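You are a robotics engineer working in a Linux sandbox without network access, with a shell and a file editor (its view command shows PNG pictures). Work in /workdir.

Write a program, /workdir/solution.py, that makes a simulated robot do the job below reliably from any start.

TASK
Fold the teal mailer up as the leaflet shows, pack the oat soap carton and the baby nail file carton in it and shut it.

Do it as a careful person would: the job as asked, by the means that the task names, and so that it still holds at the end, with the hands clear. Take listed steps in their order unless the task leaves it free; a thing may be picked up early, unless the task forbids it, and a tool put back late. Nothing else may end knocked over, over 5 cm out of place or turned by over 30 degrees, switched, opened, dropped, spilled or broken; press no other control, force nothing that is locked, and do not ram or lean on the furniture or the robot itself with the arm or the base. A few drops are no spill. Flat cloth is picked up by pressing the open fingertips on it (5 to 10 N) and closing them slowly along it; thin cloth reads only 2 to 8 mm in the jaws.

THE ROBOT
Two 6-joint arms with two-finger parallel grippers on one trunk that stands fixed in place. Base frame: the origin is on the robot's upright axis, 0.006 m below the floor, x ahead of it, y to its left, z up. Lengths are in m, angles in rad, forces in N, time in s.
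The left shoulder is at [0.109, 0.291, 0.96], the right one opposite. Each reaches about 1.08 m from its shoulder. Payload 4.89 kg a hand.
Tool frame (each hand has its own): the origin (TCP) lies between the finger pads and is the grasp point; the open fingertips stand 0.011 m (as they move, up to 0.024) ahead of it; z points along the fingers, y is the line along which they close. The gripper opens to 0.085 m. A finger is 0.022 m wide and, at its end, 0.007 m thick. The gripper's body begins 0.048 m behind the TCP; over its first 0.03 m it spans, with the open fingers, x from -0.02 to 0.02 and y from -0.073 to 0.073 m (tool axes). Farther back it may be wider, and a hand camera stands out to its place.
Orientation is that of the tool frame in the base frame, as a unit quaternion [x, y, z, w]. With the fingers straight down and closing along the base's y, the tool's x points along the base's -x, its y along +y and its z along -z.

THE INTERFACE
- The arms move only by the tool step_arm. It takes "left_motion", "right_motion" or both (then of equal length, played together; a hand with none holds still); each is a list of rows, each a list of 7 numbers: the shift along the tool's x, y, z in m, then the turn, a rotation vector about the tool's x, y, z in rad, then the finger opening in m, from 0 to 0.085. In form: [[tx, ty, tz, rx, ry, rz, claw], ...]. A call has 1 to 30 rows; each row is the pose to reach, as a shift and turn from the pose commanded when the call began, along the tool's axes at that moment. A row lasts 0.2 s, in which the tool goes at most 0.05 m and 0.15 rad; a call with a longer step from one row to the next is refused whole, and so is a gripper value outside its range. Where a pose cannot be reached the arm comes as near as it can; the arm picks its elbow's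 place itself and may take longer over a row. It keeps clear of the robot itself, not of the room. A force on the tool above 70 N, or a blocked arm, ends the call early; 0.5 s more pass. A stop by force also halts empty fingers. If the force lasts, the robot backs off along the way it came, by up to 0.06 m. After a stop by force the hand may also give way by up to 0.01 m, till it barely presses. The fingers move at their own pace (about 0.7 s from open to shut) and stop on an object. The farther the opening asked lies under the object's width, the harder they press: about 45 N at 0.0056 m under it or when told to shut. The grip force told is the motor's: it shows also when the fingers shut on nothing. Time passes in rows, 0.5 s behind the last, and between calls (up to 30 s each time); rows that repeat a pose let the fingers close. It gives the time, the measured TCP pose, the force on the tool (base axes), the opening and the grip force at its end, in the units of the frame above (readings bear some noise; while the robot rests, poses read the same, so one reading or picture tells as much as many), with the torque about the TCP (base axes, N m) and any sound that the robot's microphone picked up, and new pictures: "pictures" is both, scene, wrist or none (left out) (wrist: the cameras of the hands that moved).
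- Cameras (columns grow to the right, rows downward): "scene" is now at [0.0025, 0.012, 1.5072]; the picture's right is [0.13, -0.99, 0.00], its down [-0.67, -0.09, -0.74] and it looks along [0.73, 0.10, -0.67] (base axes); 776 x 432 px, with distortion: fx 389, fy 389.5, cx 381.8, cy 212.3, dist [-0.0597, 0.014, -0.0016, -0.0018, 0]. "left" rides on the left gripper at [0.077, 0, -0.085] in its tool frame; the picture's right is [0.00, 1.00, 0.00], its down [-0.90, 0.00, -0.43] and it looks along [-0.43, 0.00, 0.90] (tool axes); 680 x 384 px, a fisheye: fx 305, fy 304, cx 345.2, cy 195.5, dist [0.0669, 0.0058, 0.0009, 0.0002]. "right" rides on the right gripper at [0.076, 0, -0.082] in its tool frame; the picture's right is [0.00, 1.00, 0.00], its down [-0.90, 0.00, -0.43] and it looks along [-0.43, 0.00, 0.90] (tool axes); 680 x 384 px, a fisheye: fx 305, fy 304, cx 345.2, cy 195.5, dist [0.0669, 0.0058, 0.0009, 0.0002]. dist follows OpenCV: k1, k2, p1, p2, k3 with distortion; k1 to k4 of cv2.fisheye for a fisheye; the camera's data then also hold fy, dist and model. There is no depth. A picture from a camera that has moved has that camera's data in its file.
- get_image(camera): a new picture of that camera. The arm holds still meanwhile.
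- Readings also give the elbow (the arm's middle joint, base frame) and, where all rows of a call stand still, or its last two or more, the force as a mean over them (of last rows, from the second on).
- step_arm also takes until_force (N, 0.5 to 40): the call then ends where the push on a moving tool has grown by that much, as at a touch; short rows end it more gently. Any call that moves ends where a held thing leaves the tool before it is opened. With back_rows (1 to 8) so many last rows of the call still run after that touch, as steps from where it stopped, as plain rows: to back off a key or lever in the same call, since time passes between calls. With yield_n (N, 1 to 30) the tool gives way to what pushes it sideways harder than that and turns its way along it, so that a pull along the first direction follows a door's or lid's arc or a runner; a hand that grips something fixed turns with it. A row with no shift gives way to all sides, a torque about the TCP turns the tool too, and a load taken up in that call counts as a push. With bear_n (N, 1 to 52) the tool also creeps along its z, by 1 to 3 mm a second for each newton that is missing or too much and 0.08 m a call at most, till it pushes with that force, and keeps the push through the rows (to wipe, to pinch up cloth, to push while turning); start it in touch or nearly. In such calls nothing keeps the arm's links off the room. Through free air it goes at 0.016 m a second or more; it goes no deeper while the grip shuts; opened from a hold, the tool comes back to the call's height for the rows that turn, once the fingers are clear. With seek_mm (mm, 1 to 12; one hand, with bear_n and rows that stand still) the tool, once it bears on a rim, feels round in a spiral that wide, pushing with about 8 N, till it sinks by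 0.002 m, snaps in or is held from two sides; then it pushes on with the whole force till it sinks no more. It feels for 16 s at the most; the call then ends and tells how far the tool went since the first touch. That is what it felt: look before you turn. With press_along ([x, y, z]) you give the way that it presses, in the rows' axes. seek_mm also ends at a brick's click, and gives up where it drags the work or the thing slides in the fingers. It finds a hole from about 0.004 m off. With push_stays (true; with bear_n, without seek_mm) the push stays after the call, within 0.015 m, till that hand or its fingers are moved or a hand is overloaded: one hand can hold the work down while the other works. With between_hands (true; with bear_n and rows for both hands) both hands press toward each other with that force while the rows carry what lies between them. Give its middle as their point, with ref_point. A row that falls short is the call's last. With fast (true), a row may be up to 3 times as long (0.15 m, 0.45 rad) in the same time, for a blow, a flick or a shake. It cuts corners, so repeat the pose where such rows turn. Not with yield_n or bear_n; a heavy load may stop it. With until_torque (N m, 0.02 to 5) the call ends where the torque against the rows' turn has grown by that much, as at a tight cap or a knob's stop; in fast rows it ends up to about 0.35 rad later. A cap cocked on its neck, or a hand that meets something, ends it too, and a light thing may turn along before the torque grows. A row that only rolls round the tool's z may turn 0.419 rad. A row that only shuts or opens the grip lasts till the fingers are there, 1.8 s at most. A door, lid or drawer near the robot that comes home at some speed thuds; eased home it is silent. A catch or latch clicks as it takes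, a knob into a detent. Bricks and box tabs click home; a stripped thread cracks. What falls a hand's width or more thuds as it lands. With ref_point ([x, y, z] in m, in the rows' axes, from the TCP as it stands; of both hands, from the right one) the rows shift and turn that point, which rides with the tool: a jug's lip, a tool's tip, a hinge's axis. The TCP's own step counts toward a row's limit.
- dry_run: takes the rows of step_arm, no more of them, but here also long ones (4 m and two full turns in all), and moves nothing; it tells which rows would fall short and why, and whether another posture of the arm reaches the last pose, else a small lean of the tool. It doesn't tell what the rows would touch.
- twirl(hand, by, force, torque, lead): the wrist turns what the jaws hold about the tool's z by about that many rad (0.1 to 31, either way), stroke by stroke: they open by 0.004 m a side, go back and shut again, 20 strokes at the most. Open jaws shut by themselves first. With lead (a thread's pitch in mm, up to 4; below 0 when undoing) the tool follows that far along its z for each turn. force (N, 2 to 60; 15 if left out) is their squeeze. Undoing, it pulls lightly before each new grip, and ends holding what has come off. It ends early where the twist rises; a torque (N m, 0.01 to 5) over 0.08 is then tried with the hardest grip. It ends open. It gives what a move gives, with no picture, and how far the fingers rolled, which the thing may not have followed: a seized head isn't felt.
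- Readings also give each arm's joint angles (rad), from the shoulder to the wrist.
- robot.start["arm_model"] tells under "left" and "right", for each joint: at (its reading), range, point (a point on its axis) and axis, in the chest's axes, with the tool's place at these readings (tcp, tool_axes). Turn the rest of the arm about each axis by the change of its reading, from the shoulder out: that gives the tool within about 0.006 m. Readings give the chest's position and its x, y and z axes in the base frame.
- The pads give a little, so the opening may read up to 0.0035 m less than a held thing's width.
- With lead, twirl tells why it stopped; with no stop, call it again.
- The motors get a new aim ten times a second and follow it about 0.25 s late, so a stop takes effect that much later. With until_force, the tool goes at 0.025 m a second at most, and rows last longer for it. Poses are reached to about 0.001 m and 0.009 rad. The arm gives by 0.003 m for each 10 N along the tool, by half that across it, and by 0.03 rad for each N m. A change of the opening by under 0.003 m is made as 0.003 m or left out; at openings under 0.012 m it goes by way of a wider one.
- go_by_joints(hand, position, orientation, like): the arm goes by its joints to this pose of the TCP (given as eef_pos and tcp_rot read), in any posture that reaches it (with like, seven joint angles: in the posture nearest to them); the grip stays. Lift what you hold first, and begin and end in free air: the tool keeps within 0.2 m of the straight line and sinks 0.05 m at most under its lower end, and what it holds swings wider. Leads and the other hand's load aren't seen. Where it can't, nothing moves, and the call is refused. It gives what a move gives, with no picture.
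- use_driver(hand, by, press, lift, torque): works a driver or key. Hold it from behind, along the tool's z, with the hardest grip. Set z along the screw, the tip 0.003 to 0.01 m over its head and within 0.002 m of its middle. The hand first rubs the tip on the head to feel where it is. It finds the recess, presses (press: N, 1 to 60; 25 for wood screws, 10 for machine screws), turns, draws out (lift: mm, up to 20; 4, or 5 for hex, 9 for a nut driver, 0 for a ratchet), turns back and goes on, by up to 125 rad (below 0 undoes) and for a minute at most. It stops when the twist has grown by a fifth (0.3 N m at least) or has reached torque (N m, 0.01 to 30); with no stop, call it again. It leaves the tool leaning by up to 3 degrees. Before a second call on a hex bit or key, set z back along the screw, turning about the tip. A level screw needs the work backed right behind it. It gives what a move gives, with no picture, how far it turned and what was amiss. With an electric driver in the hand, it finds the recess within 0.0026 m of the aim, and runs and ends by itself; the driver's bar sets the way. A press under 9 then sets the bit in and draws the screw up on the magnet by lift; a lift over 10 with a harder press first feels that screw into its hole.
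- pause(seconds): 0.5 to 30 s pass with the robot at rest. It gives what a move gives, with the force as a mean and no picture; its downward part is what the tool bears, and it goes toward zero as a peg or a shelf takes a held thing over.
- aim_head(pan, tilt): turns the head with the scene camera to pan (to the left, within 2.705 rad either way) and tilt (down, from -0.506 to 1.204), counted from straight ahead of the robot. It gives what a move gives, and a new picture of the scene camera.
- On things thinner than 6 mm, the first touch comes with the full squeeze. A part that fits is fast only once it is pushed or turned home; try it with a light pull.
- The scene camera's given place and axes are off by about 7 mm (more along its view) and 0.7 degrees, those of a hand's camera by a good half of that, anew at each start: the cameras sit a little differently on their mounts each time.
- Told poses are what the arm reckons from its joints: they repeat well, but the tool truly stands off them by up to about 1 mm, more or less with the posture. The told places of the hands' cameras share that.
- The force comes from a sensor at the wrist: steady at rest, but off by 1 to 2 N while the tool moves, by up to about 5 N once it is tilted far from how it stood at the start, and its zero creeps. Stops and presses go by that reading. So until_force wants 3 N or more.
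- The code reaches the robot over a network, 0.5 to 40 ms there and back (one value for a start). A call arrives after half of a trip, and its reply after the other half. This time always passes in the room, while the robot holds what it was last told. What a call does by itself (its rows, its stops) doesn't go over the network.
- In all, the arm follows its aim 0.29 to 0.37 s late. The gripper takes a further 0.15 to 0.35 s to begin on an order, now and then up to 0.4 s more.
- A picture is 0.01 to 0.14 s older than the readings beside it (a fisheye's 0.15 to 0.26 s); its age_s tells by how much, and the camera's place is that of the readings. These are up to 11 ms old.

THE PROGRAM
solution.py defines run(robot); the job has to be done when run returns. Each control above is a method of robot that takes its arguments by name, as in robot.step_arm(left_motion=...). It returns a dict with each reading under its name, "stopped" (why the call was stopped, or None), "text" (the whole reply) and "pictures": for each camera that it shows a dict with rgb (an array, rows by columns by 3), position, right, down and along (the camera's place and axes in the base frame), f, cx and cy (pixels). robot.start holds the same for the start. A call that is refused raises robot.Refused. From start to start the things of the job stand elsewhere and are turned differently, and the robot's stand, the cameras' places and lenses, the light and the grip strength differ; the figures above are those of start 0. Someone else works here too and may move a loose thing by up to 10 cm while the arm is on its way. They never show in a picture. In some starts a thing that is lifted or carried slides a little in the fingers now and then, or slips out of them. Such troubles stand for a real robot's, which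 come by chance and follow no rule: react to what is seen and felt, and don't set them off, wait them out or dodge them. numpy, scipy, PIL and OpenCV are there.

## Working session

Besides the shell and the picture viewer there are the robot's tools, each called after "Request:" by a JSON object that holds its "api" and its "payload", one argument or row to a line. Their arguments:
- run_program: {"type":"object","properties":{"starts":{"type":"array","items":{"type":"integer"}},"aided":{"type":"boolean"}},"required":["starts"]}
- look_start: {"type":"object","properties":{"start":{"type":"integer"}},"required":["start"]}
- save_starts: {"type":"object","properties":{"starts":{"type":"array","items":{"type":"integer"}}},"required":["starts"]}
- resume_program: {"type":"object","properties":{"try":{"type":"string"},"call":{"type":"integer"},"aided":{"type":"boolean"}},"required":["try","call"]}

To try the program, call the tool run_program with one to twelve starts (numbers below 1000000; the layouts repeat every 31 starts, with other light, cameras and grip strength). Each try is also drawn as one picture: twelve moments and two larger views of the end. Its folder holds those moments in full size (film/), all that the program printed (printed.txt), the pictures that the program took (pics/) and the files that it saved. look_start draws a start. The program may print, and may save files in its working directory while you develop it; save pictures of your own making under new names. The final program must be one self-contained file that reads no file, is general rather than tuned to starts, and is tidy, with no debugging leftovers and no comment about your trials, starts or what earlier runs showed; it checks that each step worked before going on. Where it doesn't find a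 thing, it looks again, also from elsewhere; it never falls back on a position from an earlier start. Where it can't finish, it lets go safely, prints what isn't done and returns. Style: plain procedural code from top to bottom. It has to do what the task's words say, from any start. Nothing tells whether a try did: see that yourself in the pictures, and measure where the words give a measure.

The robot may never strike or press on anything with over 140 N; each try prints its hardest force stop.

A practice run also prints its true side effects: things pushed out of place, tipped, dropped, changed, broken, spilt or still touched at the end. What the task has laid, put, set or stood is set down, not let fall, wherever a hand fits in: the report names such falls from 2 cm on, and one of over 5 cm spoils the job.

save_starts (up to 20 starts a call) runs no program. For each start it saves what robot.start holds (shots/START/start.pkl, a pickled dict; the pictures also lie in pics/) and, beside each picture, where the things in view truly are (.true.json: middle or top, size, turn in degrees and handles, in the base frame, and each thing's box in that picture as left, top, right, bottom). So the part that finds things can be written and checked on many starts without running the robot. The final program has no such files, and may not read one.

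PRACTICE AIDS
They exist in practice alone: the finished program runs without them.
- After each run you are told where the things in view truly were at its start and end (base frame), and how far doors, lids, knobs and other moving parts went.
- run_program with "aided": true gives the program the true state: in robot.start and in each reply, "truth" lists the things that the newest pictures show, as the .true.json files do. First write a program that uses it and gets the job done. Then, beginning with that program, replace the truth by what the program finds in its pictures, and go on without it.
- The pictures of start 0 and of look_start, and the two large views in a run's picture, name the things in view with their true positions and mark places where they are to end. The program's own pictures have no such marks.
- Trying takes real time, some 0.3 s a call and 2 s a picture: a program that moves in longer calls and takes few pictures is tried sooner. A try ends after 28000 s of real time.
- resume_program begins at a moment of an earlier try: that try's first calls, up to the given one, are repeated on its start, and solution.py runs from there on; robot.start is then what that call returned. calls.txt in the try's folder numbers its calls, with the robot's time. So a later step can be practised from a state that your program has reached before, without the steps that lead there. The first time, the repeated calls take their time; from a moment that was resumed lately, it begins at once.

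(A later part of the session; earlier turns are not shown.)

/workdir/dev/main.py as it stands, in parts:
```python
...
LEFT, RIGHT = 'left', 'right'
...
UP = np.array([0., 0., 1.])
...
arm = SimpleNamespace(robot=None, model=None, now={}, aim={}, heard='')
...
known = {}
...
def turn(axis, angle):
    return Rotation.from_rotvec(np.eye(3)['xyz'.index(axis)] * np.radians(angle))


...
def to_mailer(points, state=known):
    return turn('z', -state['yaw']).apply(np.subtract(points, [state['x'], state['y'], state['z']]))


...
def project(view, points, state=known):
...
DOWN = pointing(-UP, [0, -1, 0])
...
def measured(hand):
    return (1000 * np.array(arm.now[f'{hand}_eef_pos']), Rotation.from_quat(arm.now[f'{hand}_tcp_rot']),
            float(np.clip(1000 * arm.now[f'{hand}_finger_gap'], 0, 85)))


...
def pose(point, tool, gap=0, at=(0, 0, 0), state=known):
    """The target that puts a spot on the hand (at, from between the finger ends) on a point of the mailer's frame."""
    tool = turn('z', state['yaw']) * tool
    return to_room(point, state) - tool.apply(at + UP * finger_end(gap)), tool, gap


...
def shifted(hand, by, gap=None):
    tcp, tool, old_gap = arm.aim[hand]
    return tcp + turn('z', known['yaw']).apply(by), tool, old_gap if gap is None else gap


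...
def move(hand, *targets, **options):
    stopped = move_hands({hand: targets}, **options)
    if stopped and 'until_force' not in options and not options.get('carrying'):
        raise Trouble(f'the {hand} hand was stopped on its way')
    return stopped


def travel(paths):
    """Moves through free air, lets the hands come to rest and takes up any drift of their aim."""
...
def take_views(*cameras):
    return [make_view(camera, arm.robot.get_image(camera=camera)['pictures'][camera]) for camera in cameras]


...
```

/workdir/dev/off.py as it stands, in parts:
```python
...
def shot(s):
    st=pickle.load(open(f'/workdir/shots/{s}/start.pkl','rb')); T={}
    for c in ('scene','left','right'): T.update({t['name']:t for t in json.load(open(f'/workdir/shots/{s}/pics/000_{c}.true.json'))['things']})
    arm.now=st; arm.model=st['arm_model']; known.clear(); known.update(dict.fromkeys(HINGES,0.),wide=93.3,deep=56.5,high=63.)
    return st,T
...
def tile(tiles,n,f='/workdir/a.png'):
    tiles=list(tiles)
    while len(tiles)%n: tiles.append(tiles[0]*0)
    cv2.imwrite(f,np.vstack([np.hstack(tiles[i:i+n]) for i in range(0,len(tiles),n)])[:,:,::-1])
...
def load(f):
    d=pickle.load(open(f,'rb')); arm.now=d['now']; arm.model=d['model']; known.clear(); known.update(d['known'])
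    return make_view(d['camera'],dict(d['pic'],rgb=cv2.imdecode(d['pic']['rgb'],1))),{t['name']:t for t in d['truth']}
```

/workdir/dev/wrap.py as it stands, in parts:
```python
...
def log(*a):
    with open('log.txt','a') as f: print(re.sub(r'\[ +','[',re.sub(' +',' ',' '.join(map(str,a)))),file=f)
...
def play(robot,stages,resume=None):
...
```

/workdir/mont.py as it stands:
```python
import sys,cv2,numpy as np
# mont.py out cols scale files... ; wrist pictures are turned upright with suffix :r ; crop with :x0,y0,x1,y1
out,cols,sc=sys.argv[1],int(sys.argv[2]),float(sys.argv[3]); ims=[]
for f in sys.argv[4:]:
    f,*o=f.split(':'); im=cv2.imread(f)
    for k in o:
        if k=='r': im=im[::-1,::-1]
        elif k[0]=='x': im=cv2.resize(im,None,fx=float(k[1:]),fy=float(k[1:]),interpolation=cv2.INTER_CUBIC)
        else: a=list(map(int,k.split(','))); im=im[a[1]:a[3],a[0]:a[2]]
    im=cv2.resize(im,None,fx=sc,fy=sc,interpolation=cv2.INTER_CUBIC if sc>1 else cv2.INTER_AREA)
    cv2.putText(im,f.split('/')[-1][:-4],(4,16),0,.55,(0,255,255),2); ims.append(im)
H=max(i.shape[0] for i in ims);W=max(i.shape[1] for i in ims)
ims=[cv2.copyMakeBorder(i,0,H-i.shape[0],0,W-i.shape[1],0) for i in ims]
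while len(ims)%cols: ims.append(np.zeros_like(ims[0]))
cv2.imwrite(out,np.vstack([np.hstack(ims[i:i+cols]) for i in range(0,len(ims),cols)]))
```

View /workdir/a.png

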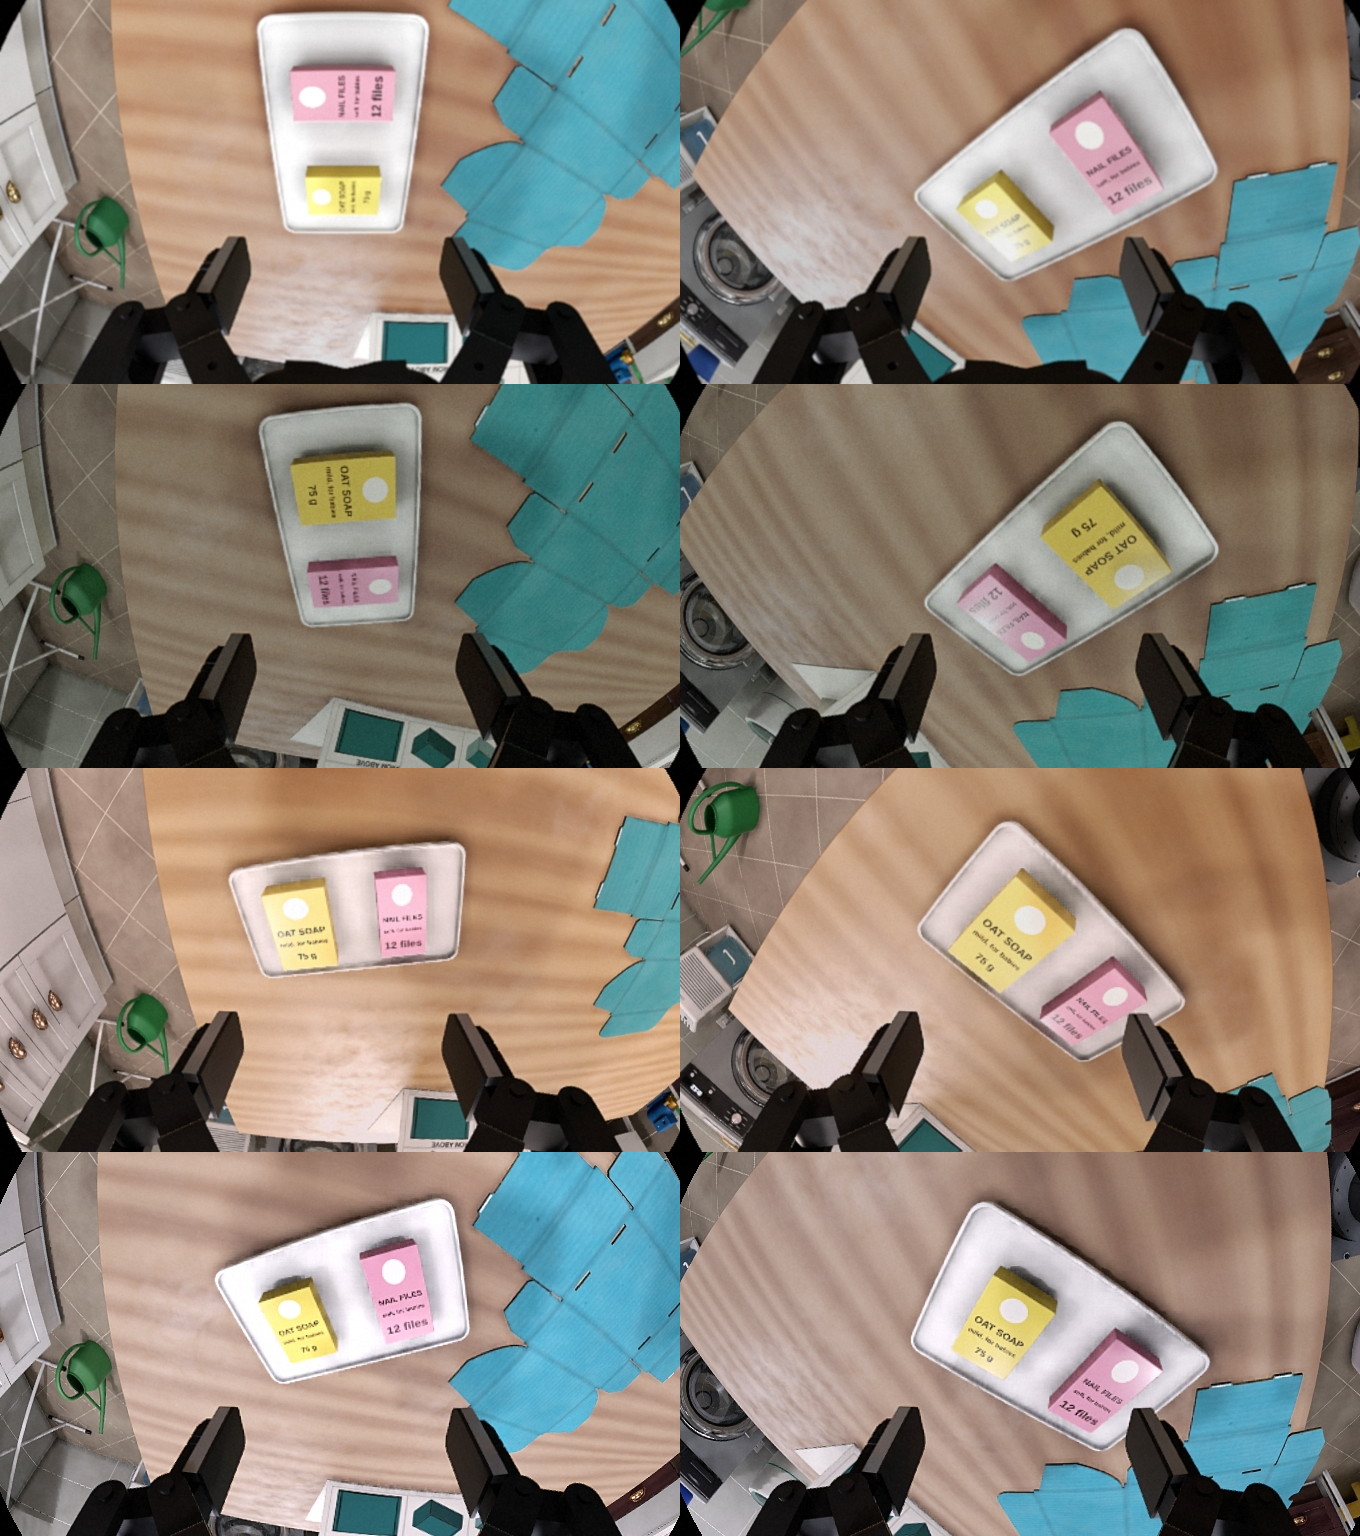

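```bash
cd /workdir
cat > solution.py <<'E'
import sys; sys.path.insert(0,'/workdir/dev')
from wrap import *
from main import *
def test():
    T=arm.robot.T; t=T['teal mailer']; known.update(x=t['centre'][0]*1000,y=t['centre'][1]*1000,z=t['centre'][2]*1000-1.5,yaw=-90)
    for n,last in (('oat soap carton',4),('baby nail file carton',7)):
        t=T[n]; c=to_mailer(np.array(t['centre'])*1000); w,l,h=np.array(t['size'])*1000
        tool=turn('z',(t['yaw']-known['yaw']+90)%180-90)*DOWN
        P=lambda z,g:(*pose([*c[:2],z],tool,w)[:2],g)
        travel({RIGHT:[P(90,w+22)]}); take_views(RIGHT); move(RIGHT,P(6,w+22),step=25)
        for u in np.arange(0,last+.1,1):
            move(RIGHT,P(6,w+5),wait=1); move(RIGHT,P(6,w-u),wait=3); log(n,w,u,arm.now['right_finger_force'])
        take_views(RIGHT); move(RIGHT,P(30,w-u),wait=3); take_views(RIGHT); move(RIGHT,P(6,w-u),step=10); move(RIGHT,P(6,w+22),wait=2); move(RIGHT,P(90,w+22))
def run(robot):
    play(robot,[('t',test)])
E
ls shots | wc -l; python3 - <<'E'
from dev.off import *
for s in ALL:
    st,T=shot(s)
    o=[(np.array(t['size'])*1000).astype(int).tolist()+[t['tilt']] for n,t in T.items() if 'carton' in n]
    if s>30 or any(x[2]>25 or x[3] for x in o): print(s,s%31,o)
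E
```

```text
39
110 17 [[53, 80, 20, 0], [46, 86, 17, 0]]
124 0 [[47, 71, 21, 0], [44, 82, 19, 0]]
141 17 [[53, 80, 20, 0], [46, 86, 17, 0]]
155 0 [[47, 71, 21, 0], [44, 82, 19, 0]]
1007 15 [[52, 78, 20, 0], [43, 82, 18, 0]]
2018 3 [[48, 72, 20, 0], [46, 86, 19, 0]]
50030 27 [[47, 70, 22, 0], [45, 84, 19, 0]]
777777 18 [[52, 78, 20, 0], [45, 84, 19, 0]]
```

Request:
{"api": "run_program", "payload": {
  "starts": [20,24],
  "aided": true
}}

```text
start 20: the program ran to its end; ended at 62 s after 44 calls; force stops 0; side effects: none; picture: runs/045_start20/film.png
truly, at the start (base frame, m): teal mailer middle [0.671, 0.029, 0.734], turned -117.0 degrees; oat soap carton middle [0.669, -0.31, 0.746], turned -96.0 degrees; teal mailer inside top [0.675, 0.027, 0.735], turned -117.0 degrees; baby nail file carton middle [0.659, -0.402, 0.745], turned -96.0 degrees; teal mailer left front ear middle [0.646, 0.17, 0.734], turned to -0.0 degrees (shut 90.0, open 0.0); teal mailer left outer wall middle [0.728, 0.14, 0.734], turned to 0.0 degrees (shut 90.0, open 0.0); teal mailer left wall top middle [0.744, 0.171, 0.734], turned to -0.0 degrees (shut 90.0, open 0.0); teal mailer left inner wall middle [0.759, 0.202, 0.734], turned to -0.0 degrees (shut 90.0, open 0.0); teal mailer front wall middle [0.593, 0.068, 0.734], turned to -0.0 degrees (shut 90.0, open 0.0); teal mailer left back ear middle [0.801, 0.092, 0.734], turned to 0.0 degrees (shut 90.0, open 0.0); teal mailer back wall middle [0.75, -0.011, 0.734], turned to -0.0 degrees (shut 90.0, open 0.0); gift tray middle [0.664, -0.356, 0.738], turned -96.0 degrees; teal mailer right front ear middle [0.542, -0.035, 0.734], turned to -0.0 degrees (shut 90.0, open 0.0); teal mailer left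 lid wing middle [0.875, 0.043, 0.734], turned to 0.0 degrees (shut 90.0, open 0.0); teal mailer right outer wall middle [0.615, -0.083, 0.734], turned to 0.0 degrees (shut 90.0, open 0.0); teal mailer lid middle [0.827, -0.05, 0.734], turned to -0.0 degrees (shut 90.0, open 0.0)
truly, at the end (base frame, m): teal mailer middle [0.671, 0.029, 0.734], turned -117.0 degrees; oat soap carton middle [0.669, -0.31, 0.746], turned -96.0 degrees; teal mailer inside top [0.675, 0.027, 0.735], turned -117.0 degrees; baby nail file carton middle [0.659, -0.402, 0.745], turned -96.0 degrees; gift tray middle [0.664, -0.356, 0.738], turned -96.0 degrees; teal mailer left front ear middle [0.646, 0.17, 0.734], turned to -0.0 degrees (shut 90.0, open 0.0); teal mailer left outer wall middle [0.728, 0.14, 0.734], turned to 0.0 degrees (shut 90.0, open 0.0); teal mailer left wall top middle [0.744, 0.171, 0.734], turned to -0.0 degrees (shut 90.0, open 0.0); teal mailer right inner wall middle [0.583, -0.144, 0.734], turned to -0.0 degrees (shut 90.0, open 0.0); teal mailer left inner wall middle [0.759, 0.202, 0.734], turned to -0.0 degrees (shut 90.0, open 0.0); teal mailer front wall middle [0.593, 0.068, 0.734], turned to -0.0 degrees (shut 90.0, open 0.0); teal mailer right lid wing middle [0.78, -0.144, 0.734], turned to 0.0 degrees (shut 90.0, open 0.0); teal mailer left back ear middle [0.801, 0.092, 0.734], turned to 0.0 degrees (shut 90.0, open 0.0); teal mailer right back ear middle [0.697, -0.113, 0.734], turned to 0.0 degrees (shut 90.0, open 0.0); teal mailer right wall top middle [0.599, -0.114, 0.734], turned to -0.0 degrees (shut 90.0, open 0.0); teal mailer back wall middle [0.75, -0.011, 0.734], turned to -0.0 degrees (shut 90.0, open 0.0)
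truly, parts that move: teal mailer left front ear turns from 90 (shut) to 0 (open) degrees: -0 at the start, -0 to -0 on the way, -0 at the end; teal mailer left outer wall turns from 90 (shut) to 0 (open) degrees: 0 at the start, 0 to 0 on the way, 0 at the end; teal mailer left wall top turns from 90 (shut) to 0 (open) degrees: -0 at the start, -0 to -0 on the way, -0 at the end; teal mailer left inner wall turns from 90 (shut) to 0 (open) degrees: -0 at the start, -0 to -0 on the way, -0 at the end; teal mailer front wall turns from 90 (shut) to 0 (open) degrees: -0 at the start, -0 to -0 on the way, -0 at the end; teal mailer left back ear turns from 90 (shut) to 0 (open) degrees: 0 at the start, 0 to 0 on the way, 0 at the end; teal mailer back wall turns from 90 (shut) to 0 (open) degrees: -0 at the start, -0 to -0 on the way, -0 at the end; teal mailer right front ear turns from 90 (shut) to 0 (open) degrees: -0 at the start, -0 to -0 on the way, -0 at the end

start 24: the program ran to its end; ended at 63 s after 45 calls; force stops 0; side effects: gift soap broken; gift buds broken; picture: runs/045_start24/film.png
truly, at the start (base frame, m): teal mailer middle [0.665, 0.049, 0.735], turned -56.0 degrees; oat soap carton middle [0.664, -0.276, 0.747], turned -36.0 degrees; teal mailer inside top [0.668, 0.051, 0.736], turned -56.0 degrees; baby nail file carton middle [0.74, -0.332, 0.746], turned -36.0 degrees; teal mailer left wall top middle [0.576, 0.182, 0.735], turned to -0.0 degrees (shut 90.0, open 0.0); teal mailer left inner wall middle [0.557, 0.21, 0.735], turned to -0.0 degrees (shut 90.0, open 0.0); teal mailer left outer wall middle [0.595, 0.153, 0.735], turned to -0.0 degrees (shut 90.0, open 0.0); teal mailer left front ear middle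 [0.529, 0.096, 0.735], turned to -0.0 degrees (shut 90.0, open 0.0); gift tray middle [0.702, -0.304, 0.738], turned -36.0 degrees; teal mailer left back ear middle [0.673, 0.193, 0.735], turned to 0.0 degrees (shut 90.0, open 0.0); teal mailer front wall middle [0.592, 0.0, 0.735], turned to -0.0 degrees (shut 90.0, open 0.0); teal mailer back wall middle [0.738, 0.098, 0.735], turned to -0.0 degrees (shut 90.0, open 0.0); teal mailer left lid wing middle [0.752, 0.234, 0.735], turned to 0.0 degrees (shut 90.0, open 0.0); teal mailer right front ear middle [0.657, -0.095, 0.735], turned to -0.0 degrees (shut 90.0, open 0.0); teal mailer right inner wall middle [0.773, -0.112, 0.735], turned to -0.0 degrees (shut 90.0, open 0.0); teal mailer lid middle [0.81, 0.146, 0.735], turned to -0.0 degrees (shut 90.0, open 0.0)
truly, at the end (base frame, m): teal mailer middle [0.665, 0.049, 0.735], turned -56.0 degrees; oat soap carton middle [0.664, -0.276, 0.747], turned -36.0 degrees; teal mailer inside top [0.668, 0.051, 0.736], turned -56.0 degrees; baby nail file carton middle [0.74, -0.332, 0.746], turned -36.0 degrees; gift tray middle [0.702, -0.304, 0.738], turned -36.0 degrees; teal mailer right inner wall middle [0.773, -0.112, 0.735], turned to -0.0 degrees (shut 90.0, open 0.0); teal mailer left wall top middle [0.576, 0.182, 0.735], turned to -0.0 degrees (shut 90.0, open 0.0); teal mailer left inner wall middle [0.557, 0.21, 0.735], turned to -0.0 degrees (shut 90.0, open 0.0); teal mailer left outer wall middle [0.595, 0.153, 0.735], turned to -0.0 degrees (shut 90.0, open 0.0); teal mailer left front ear middle [0.529, 0.096, 0.735], turned to -0.0 degrees (shut 90.0, open 0.0); teal mailer right wall top middle [0.754, -0.084, 0.735], turned to -0.0 degrees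 (shut 90.0, open 0.0); teal mailer right front ear middle [0.657, -0.095, 0.735], turned to -0.0 degrees (shut 90.0, open 0.0); teal mailer left back ear middle [0.673, 0.193, 0.735], turned to 0.0 degrees (shut 90.0, open 0.0); teal mailer right outer wall middle [0.734, -0.055, 0.735], turned to 0.0 degrees (shut 90.0, open 0.0); teal mailer front wall middle [0.592, 0.0, 0.735], turned to -0.0 degrees (shut 90.0, open 0.0); teal mailer back wall middle [0.738, 0.098, 0.735], turned to -0.0 degrees (shut 90.0, open 0.0)
truly, parts that move: teal mailer left wall top turns from 90 (shut) to 0 (open) degrees: -0 at the start, -0 to -0 on the way, -0 at the end; teal mailer left inner wall turns from 90 (shut) to 0 (open) degrees: -0 at the start, -0 to -0 on the way, -0 at the end; teal mailer left outer wall turns from 90 (shut) to 0 (open) degrees: -0 at the start, -0 to -0 on the way, -0 at the end; teal mailer left front ear turns from 90 (shut) to 0 (open) degrees: -0 at the start, -0 to -0 on the way, -0 at the end; teal mailer left back ear turns from 90 (shut) to 0 (open) degrees: 0 at the start, 0 to 0 on the way, 0 at the end; teal mailer front wall turns from 90 (shut) to 0 (open) degrees: -0 at the start, -0 to -0 on the way, -0 at the end; teal mailer back wall turns from 90 (shut) to 0 (open) degrees: -0 at the start, -0 to -0 on the way, -0 at the end; teal mailer left lid wing turns from 90 (shut) to 0 (open) degrees: 0 at the start, 0 to 0 on the way, 0 at the end
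```

```bash
cd /workdir && for s in 20 24; do grep -B1 "carton" runs/045_start$s/log.txt | grep -v '^--' | paste - - | awk '{print}' | sed 's/test:[0-9]* //'; done; grep -v carton runs/045_start24/log.txt | tail -9
```

```text
5 r[338.8 -1.5 6.3] F[-0.1 -0.1 0.4] g54.4 	oat soap carton 54.0 0.0 0.3
7 r[338.9 -1.5 6.2] F[-0.2 -0.1 0.4] g54.1 	oat soap carton 54.0 1.0 1.6
9 r[338.8 -1.5 6.2] F[-0.3 -0.1 0.5] g53.6 	oat soap carton 54.0 2.0 5.5
11 r[338.8 -1.5 6.3] F[-0.4 -0.1 0.6] g53.6 	oat soap carton 54.0 3.0 7.0
13 r[338.9 -1.5 6.3] F[-0.3 -0.1 0.6] g53.2 	oat soap carton 54.0 4.0 10.6
24 r[431.1 -11.5 5.9] F[0.1 -0.2 0.2] g42.0 	baby nail file carton 42.0 0.0 0.7
26 r[431.1 -11.5 5.9] F[0. -0.1 0.2] g42.0 	baby nail file carton 42.0 1.0 2.4
28 r[431.1 -11.5 5.9] F[0. -0.2 0.3] g42.0 	baby nail file carton 42.0 2.0 6.3
30 r[431.1 -11.5 6. ] F[0. -0.1 0.3] g42.0 	baby nail file carton 42.0 3.0 10.7
32 r[431.1 -11.5 6.1] F[0. -0.1 0.3] g41.7 	baby nail file carton 42.0 4.0 13.8
34 r[431.1 -11.5 6.3] F[0. -0.1 0.3] g41.7 	baby nail file carton 42.0 5.0 17.4
36 r[431.1 -11.6 6.2] F[0. -0.1 0.3] g41.7 	baby nail file carton 42.0 6.0 21.7
38 r[431.1 -11.6 6.4] F[0.1 -0.1 0.2] g41.7 	baby nail file carton 42.0 7.0 22.0
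5 r[324.7 -0.9 6.1] F[-0.3 -0.2 0.3] g53.2 	oat soap carton 53.0 0.0 0.0
7 r[324.7 -0.8 6. ] F[-0.3 -0.2 0.3] g52.4 	oat soap carton 53.0 1.0 0.9
10 r[324.7 -0.8 5.8] F[-0.1 -0.4 0.3] g51.3 	oat soap carton 53.0 2.0 0.1
12 r[324.8 -0.8 5.6] F[-0.3 -0.4 0.3] g50.5 	oat soap carton 53.0 3.0 0.0
14 r[324.8 -0.8 5.5] F[-0.3 -0.3 0.3] g49.0 	oat soap carton 53.0 4.0 0.1
25 r[381.3 74.8 5.9] F[-0.5 -0.5 0.5] g47.1 	baby nail file carton 47.0 0.0 0.0
27 r[381.3 74.8 5.9] F[-0.5 -0.5 0.6] g46.7 	baby nail file carton 47.0 1.0 3.2
29 r[381.3 74.8 5.9] F[-0.4 -0.5 0.7] g46.4 	baby nail file carton 47.0 2.0 10.3
31 r[381.3 74.8 6.1] F[-0.5 -0.5 0.8] g46.4 	baby nail file carton 47.0 3.0 14.6
33 r[381.3 74.7 6.2] F[-0.4 -0.4 0.7] g45.6 	baby nail file carton 47.0 4.0 20.4
35 r[381.3 74.7 5.8] F[-0.2 -0.3 0.7] g45.2 	baby nail file carton 47.0 5.0 20.7
37 r[381.2 74.9 6. ] F[-0.2 -0.4 0.8] g43.7 	baby nail file carton 47.0 6.0 23.2
39 r[381.2 75. 6.2] F[-0.3 -0.6 2. ] g42.9 heard: crack 	baby nail file carton 47.0 7.0 26.5
36 test:12 r[381.3 74.7 7. ] F[-0.2 -0.3 0.5] g52.4 
37 test:12 r[381.2 74.9 6. ] F[-0.2 -0.4 0.8] g43.7 
38 test:12 r[381.2 74.9 7.5] F[-0.3 -0.3 0.6] g52.4 
39 test:12 r[381.2 75. 6.2] F[-0.3 -0.6 2. ] g42.9 heard: crack 
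41 test:13 r[381.3 74.9 29.7] F[-0.1 -0.7 -0.3] g42.9 file[381. 75. 36.5 54. 0. ]
43 test:13 r[381.1 75.1 5.9] F[-0.2 -0.9 2.2] g42.9 file[381. 75. 12.5 54. 0. ]
44 test:13 r[381.2 75. 10.2] F[-0.5 -0.7 0.8] g68.8 
45 test:13 r[381.2 75.1 94.9] F[-0.1 -0.7 -0.4] g68.8 
== END @45 t=63 real=84
```

```bash
cd /workdir && head -30 runs/045_start24/log.txt; ls runs/045_start24/ runs/045_start24/pics; python3 mont.py a.png 3 0.7 runs/045_start24/pics/0*_right.png
```

```text
== t @0 t=0 real=0
1 test:10 r[325.2 -0.9 95.6] F[-0.2 -0.1 0.1] g75.2 M[0. 0. 0. 34. 0.]
3 test:10 r[324.7 -0.9 11.8] F[-0.3 0. 0.4] g75.2 
4 test:12 r[324.7 -0.9 7.2] F[-0.3 -0.2 0.3] g58.5 
5 test:12 r[324.7 -0.9 6.1] F[-0.3 -0.2 0.3] g53.2 
oat soap carton 53.0 0.0 0.0
6 test:12 r[324.7 -0.9 7.2] F[-0.3 -0.2 0.3] g58.5 
7 test:12 r[324.7 -0.8 6. ] F[-0.3 -0.2 0.3] g52.4 
oat soap carton 53.0 1.0 0.9
8 test:12 r[324.7 -0.9 7.2] F[-0.3 -0.2 0.3] g58.5 
9 test:12 r[324.7 -0.9 5.7] F[-0.4 -0.4 0.9] g51.3 STOP heard: crack stopped in row 4 (right hand): the held thing left the tool 
10 test:12 r[324.7 -0.8 5.8] F[-0.1 -0.4 0.3] g51.3 
oat soap carton 53.0 2.0 0.1
11 test:12 r[324.8 -0.8 7.1] F[-0.2 -0.4 0.3] g58.1 
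12 test:12 r[324.8 -0.8 5.6] F[-0.3 -0.4 0.3] g50.5 
oat soap carton 53.0 3.0 0.0
13 test:12 r[324.8 -0.8 7.2] F[-0.3 -0.3 0.3] g58.5 
14 test:12 r[324.8 -0.8 5.5] F[-0.3 -0.3 0.3] g49.0 
oat soap carton 53.0 4.0 0.1
16 test:13 r[325. -0.9 29.1] F[-0.4 -0.6 0.1] g49.0 
18 test:13 r[325.2 -1. 5.4] F[0.1 -0.4 0.2] g49.0 
19 test:13 r[325.2 -1. 11.6] F[-0. -0.3 0.2] g75.2 
20 test:13 r[324.9 -1.4 95.7] F[-0.4 -0.4 -0.2] g75.2 
21 test:10 r[381.1 74.6 94.8] F[-0.3 -0.3 -0. ] g69.2 
23 test:10 r[381.3 74.8 10.8] F[-0.4 -0.7 0.5] g69.2 
24 test:12 r[381.3 74.8 6.8] F[-0.4 -0.5 0.5] g52.4 
25 test:12 r[381.3 74.8 5.9] F[-0.5 -0.5 0.5] g47.1 
baby nail file carton 47.0 0.0 0.0
26 test:12 r[381.3 74.8 6.8] F[-0.5 -0.5 0.4] g52.4 
27 test:12 r[381.3 74.8 5.9] F[-0.5 -0.5 0.6] g46.7 
runs/045_start24/:
calls.txt
film
film.png
log.txt
pics
printed.txt
s000.pkl
s045.pkl
solution.py
v002.pkl
v015.pkl
v017.pkl
v022.pkl
v040.pkl
v042.pkl

runs/045_start24/pics:
000_left.json
000_left.png
000_right.json
000_right.png
000_scene.json
000_scene.png
002_right.json
002_right.png
019_right.json
019_right.png
021_right.json
021_right.png
027_right.json
027_right.png
049_right.json
049_right.png
052_right.json
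052_right.png
```

View /workdir/a.png

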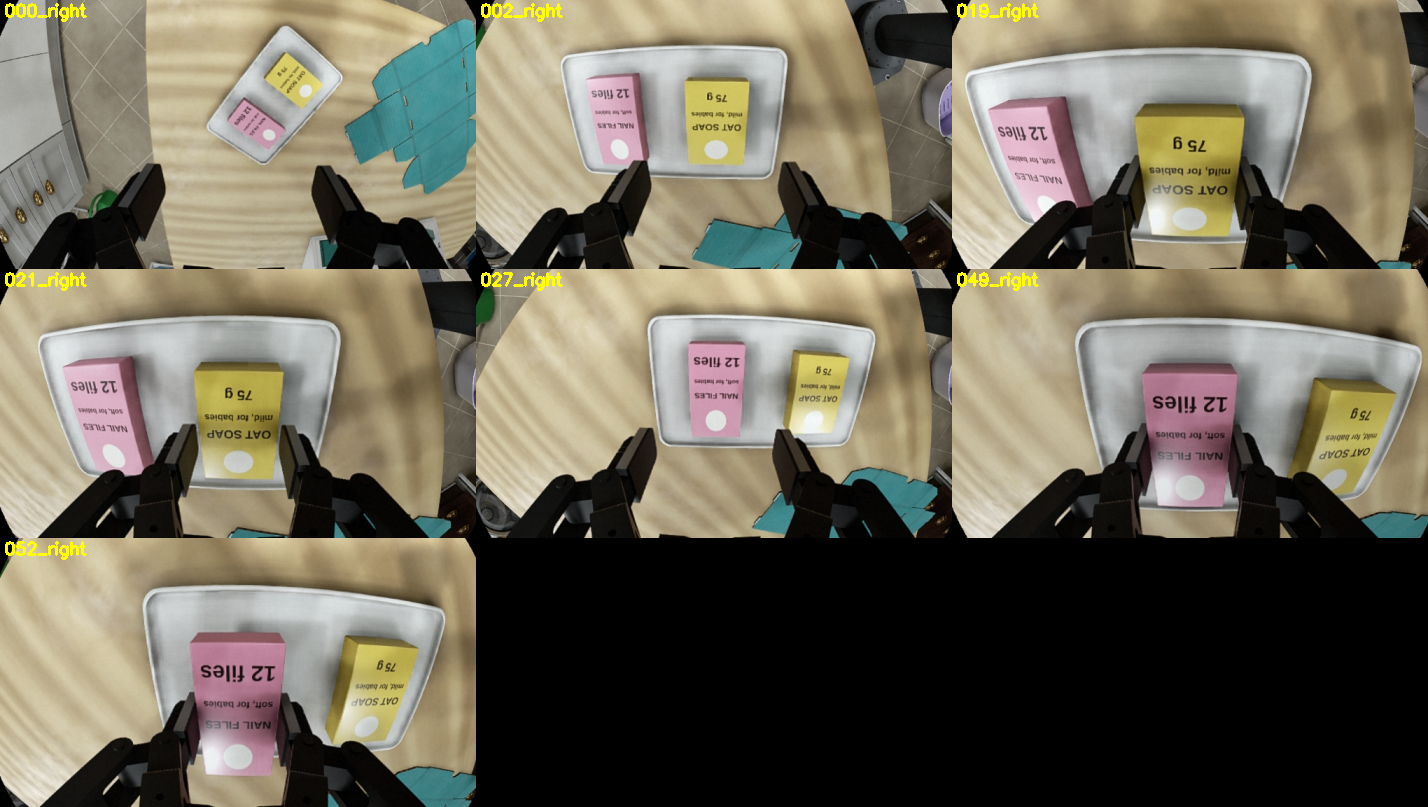

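```bash
cd /workdir && sed -n 1,30p runs/045_start24/calls.txt; cat runs/045_start24/printed.txt; cat > t4.py <<'E'
from dev.off import *
tl=[]
for f,n in [('v002','oat soap carton'),('v015','oat soap carton'),('v017','oat soap carton'),('v022','oat soap carton'),('v022','baby nail file carton'),('v040','baby nail file carton')]:
    v,T=load(f'runs/045_start24/{f}.pkl'); t=T[n]; print(f,t)
    u,w=np.meshgrid(np.arange(-50,50,.25),np.arange(-60,60,.25))
    P=turn('z',t['yaw']).apply(np.c_[u.ravel(),w.ravel(),0*u.ravel()])+np.array([*t['centre'][:2],t['foot_top_z'][1]])*1000
    px=project(v,P).reshape(*u.shape,2).astype(np.float32); im=cv2.remap(v['rgb'],px[...,0],px[...,1],cv2.INTER_CUBIC)
    for k in range(0,400,40): im[-12:,k]=(255,0,0)
    tl.append(im)
tile(tl,3)
E
python3 t4.py
```

```text
1 2.5 s step_arm
2 2.5 s get_image
3 4.0 s step_arm
4 5.5 s step_arm
5 7.3 s step_arm
6 8.8 s step_arm
7 10.6 s step_arm
8 12.1 s step_arm
9 14.0 s step_arm
10 15.1 s step_arm
11 16.4 s step_arm
12 18.2 s step_arm
13 19.7 s step_arm
14 21.6 s step_arm
15 21.6 s get_image
16 23.0 s step_arm
17 23.0 s get_image
18 24.3 s step_arm
19 26.2 s step_arm
20 27.4 s step_arm
21 29.1 s step_arm
22 29.1 s get_image
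23 30.6 s step_arm
24 32.0 s step_arm
25 33.7 s step_arm
26 35.6 s step_arm
27 37.2 s step_arm
28 38.7 s step_arm
29 40.4 s step_arm
30 41.8 s step_arm
v002 {'name': 'oat soap carton', 'centre': [0.664, -0.276, 0.747], 'size': [0.053, 0.079, 0.02], 'yaw': -36.0, 'tilt': 0, 'foot_top_z': [0.737, 0.757]}
v015 {'name': 'oat soap carton', 'centre': [0.664, -0.276, 0.747], 'size': [0.053, 0.079, 0.02], 'yaw': -36.0, 'tilt': 0, 'foot_top_z': [0.737, 0.757]}
v017 {'name': 'oat soap carton', 'centre': [0.664, -0.276, 0.747], 'size': [0.053, 0.079, 0.02], 'yaw': -36.0, 'tilt': 0, 'foot_top_z': [0.737, 0.757]}
v022 {'name': 'oat soap carton', 'centre': [0.664, -0.276, 0.747], 'size': [0.053, 0.079, 0.02], 'yaw': -36.0, 'tilt': 0, 'foot_top_z': [0.737, 0.757]}
v022 {'name': 'baby nail file carton', 'centre': [0.74, -0.332, 0.746], 'size': [0.047, 0.089, 0.019], 'yaw': -36.0, 'tilt': 0, 'foot_top_z': [0.737, 0.756]}
v040 {'name': 'baby nail file carton', 'centre': [0.74, -0.332, 0.746], 'size': [0.047, 0.089, 0.019], 'yaw': -36.0, 'tilt': 0, 'foot_top_z': [0.737, 0.756]}
```

View /workdir/a.png

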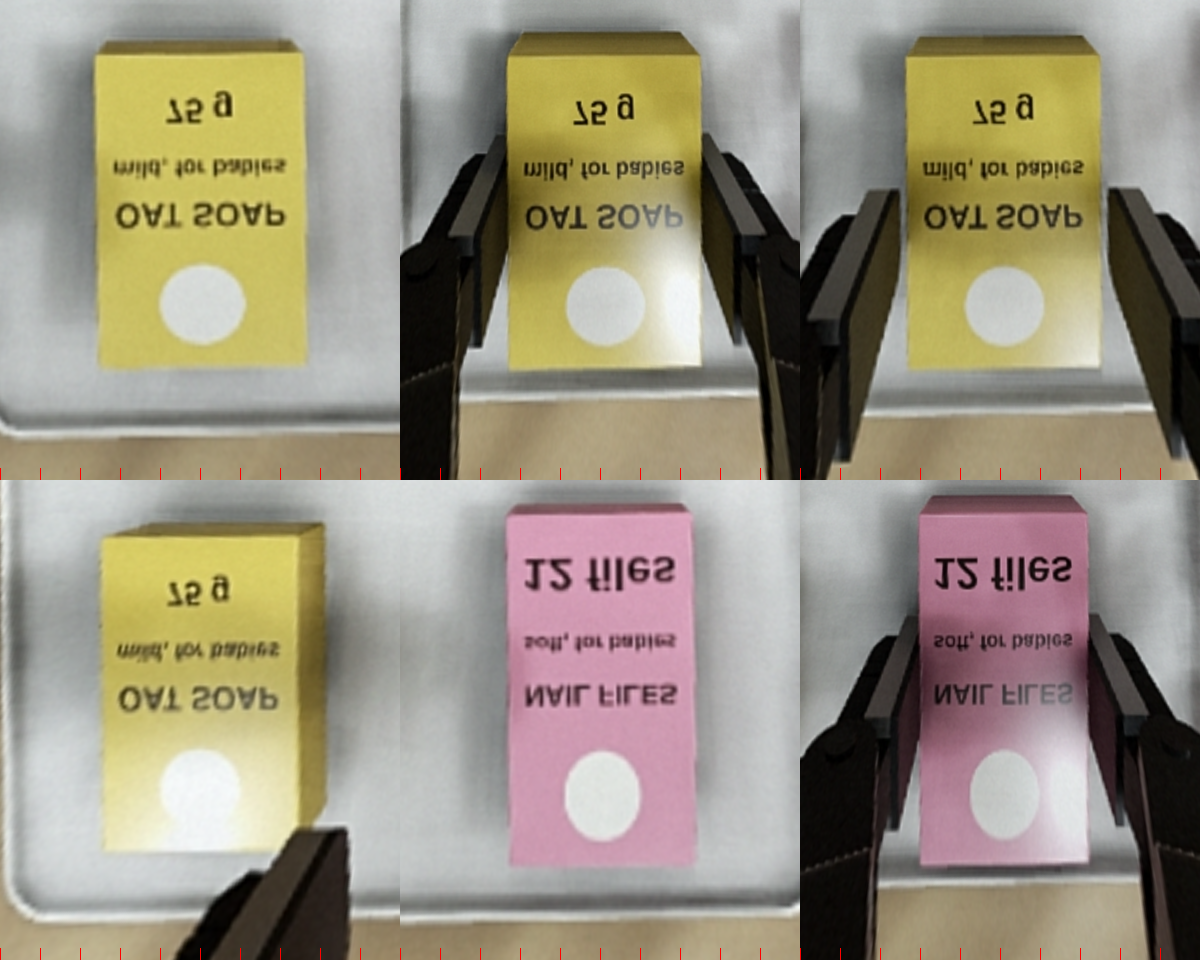

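```bash
cd /workdir
cat > solution.py <<'E'
import sys; sys.path.insert(0,'/workdir/dev')
from wrap import *
from main import *
def test():
    T=arm.robot.T; t=T['teal mailer']; known.update(x=t['centre'][0]*1000,y=t['centre'][1]*1000,z=t['centre'][2]*1000-1.5,yaw=-90)
    move(RIGHT,shifted(RIGHT,0*UP,0),wait=5); print('shut',arm.now['right_finger_force'])
    for n,last in (('oat soap carton',8),('baby nail file carton',8)):
        t=T[n]; c=to_mailer(np.array(t['centre'])*1000); w,l,h=np.array(t['size'])*1000
        tool=turn('z',(t['yaw']-known['yaw']+90)%180-90)*DOWN
        P=lambda z,g:(*pose([*c[:2],z],tool,w)[:2],g)
        travel({RIGHT:[P(90,w+22)]}); move(RIGHT,P(6,w+22),step=25); move(RIGHT,P(6,w+5),wait=2); o=f'{n} {w}:'; arm.heard=''
        for u in np.arange(0,last+.1,.5):
            move(RIGHT,*[P(6,w-u+3.6)]*3,P(6,w-u),wait=3); o+=f" {u}:{measured(RIGHT)[2]:.1f}/{arm.now['right_finger_force']}"
            if 'crack' in arm.heard: o+=' CRACK'; break
        print(o); move(RIGHT,P(6,w+22),wait=2); move(RIGHT,P(90,w+22))
def run(robot):
    play(robot,[('t',test)])
E
```

```text
(no output)
```

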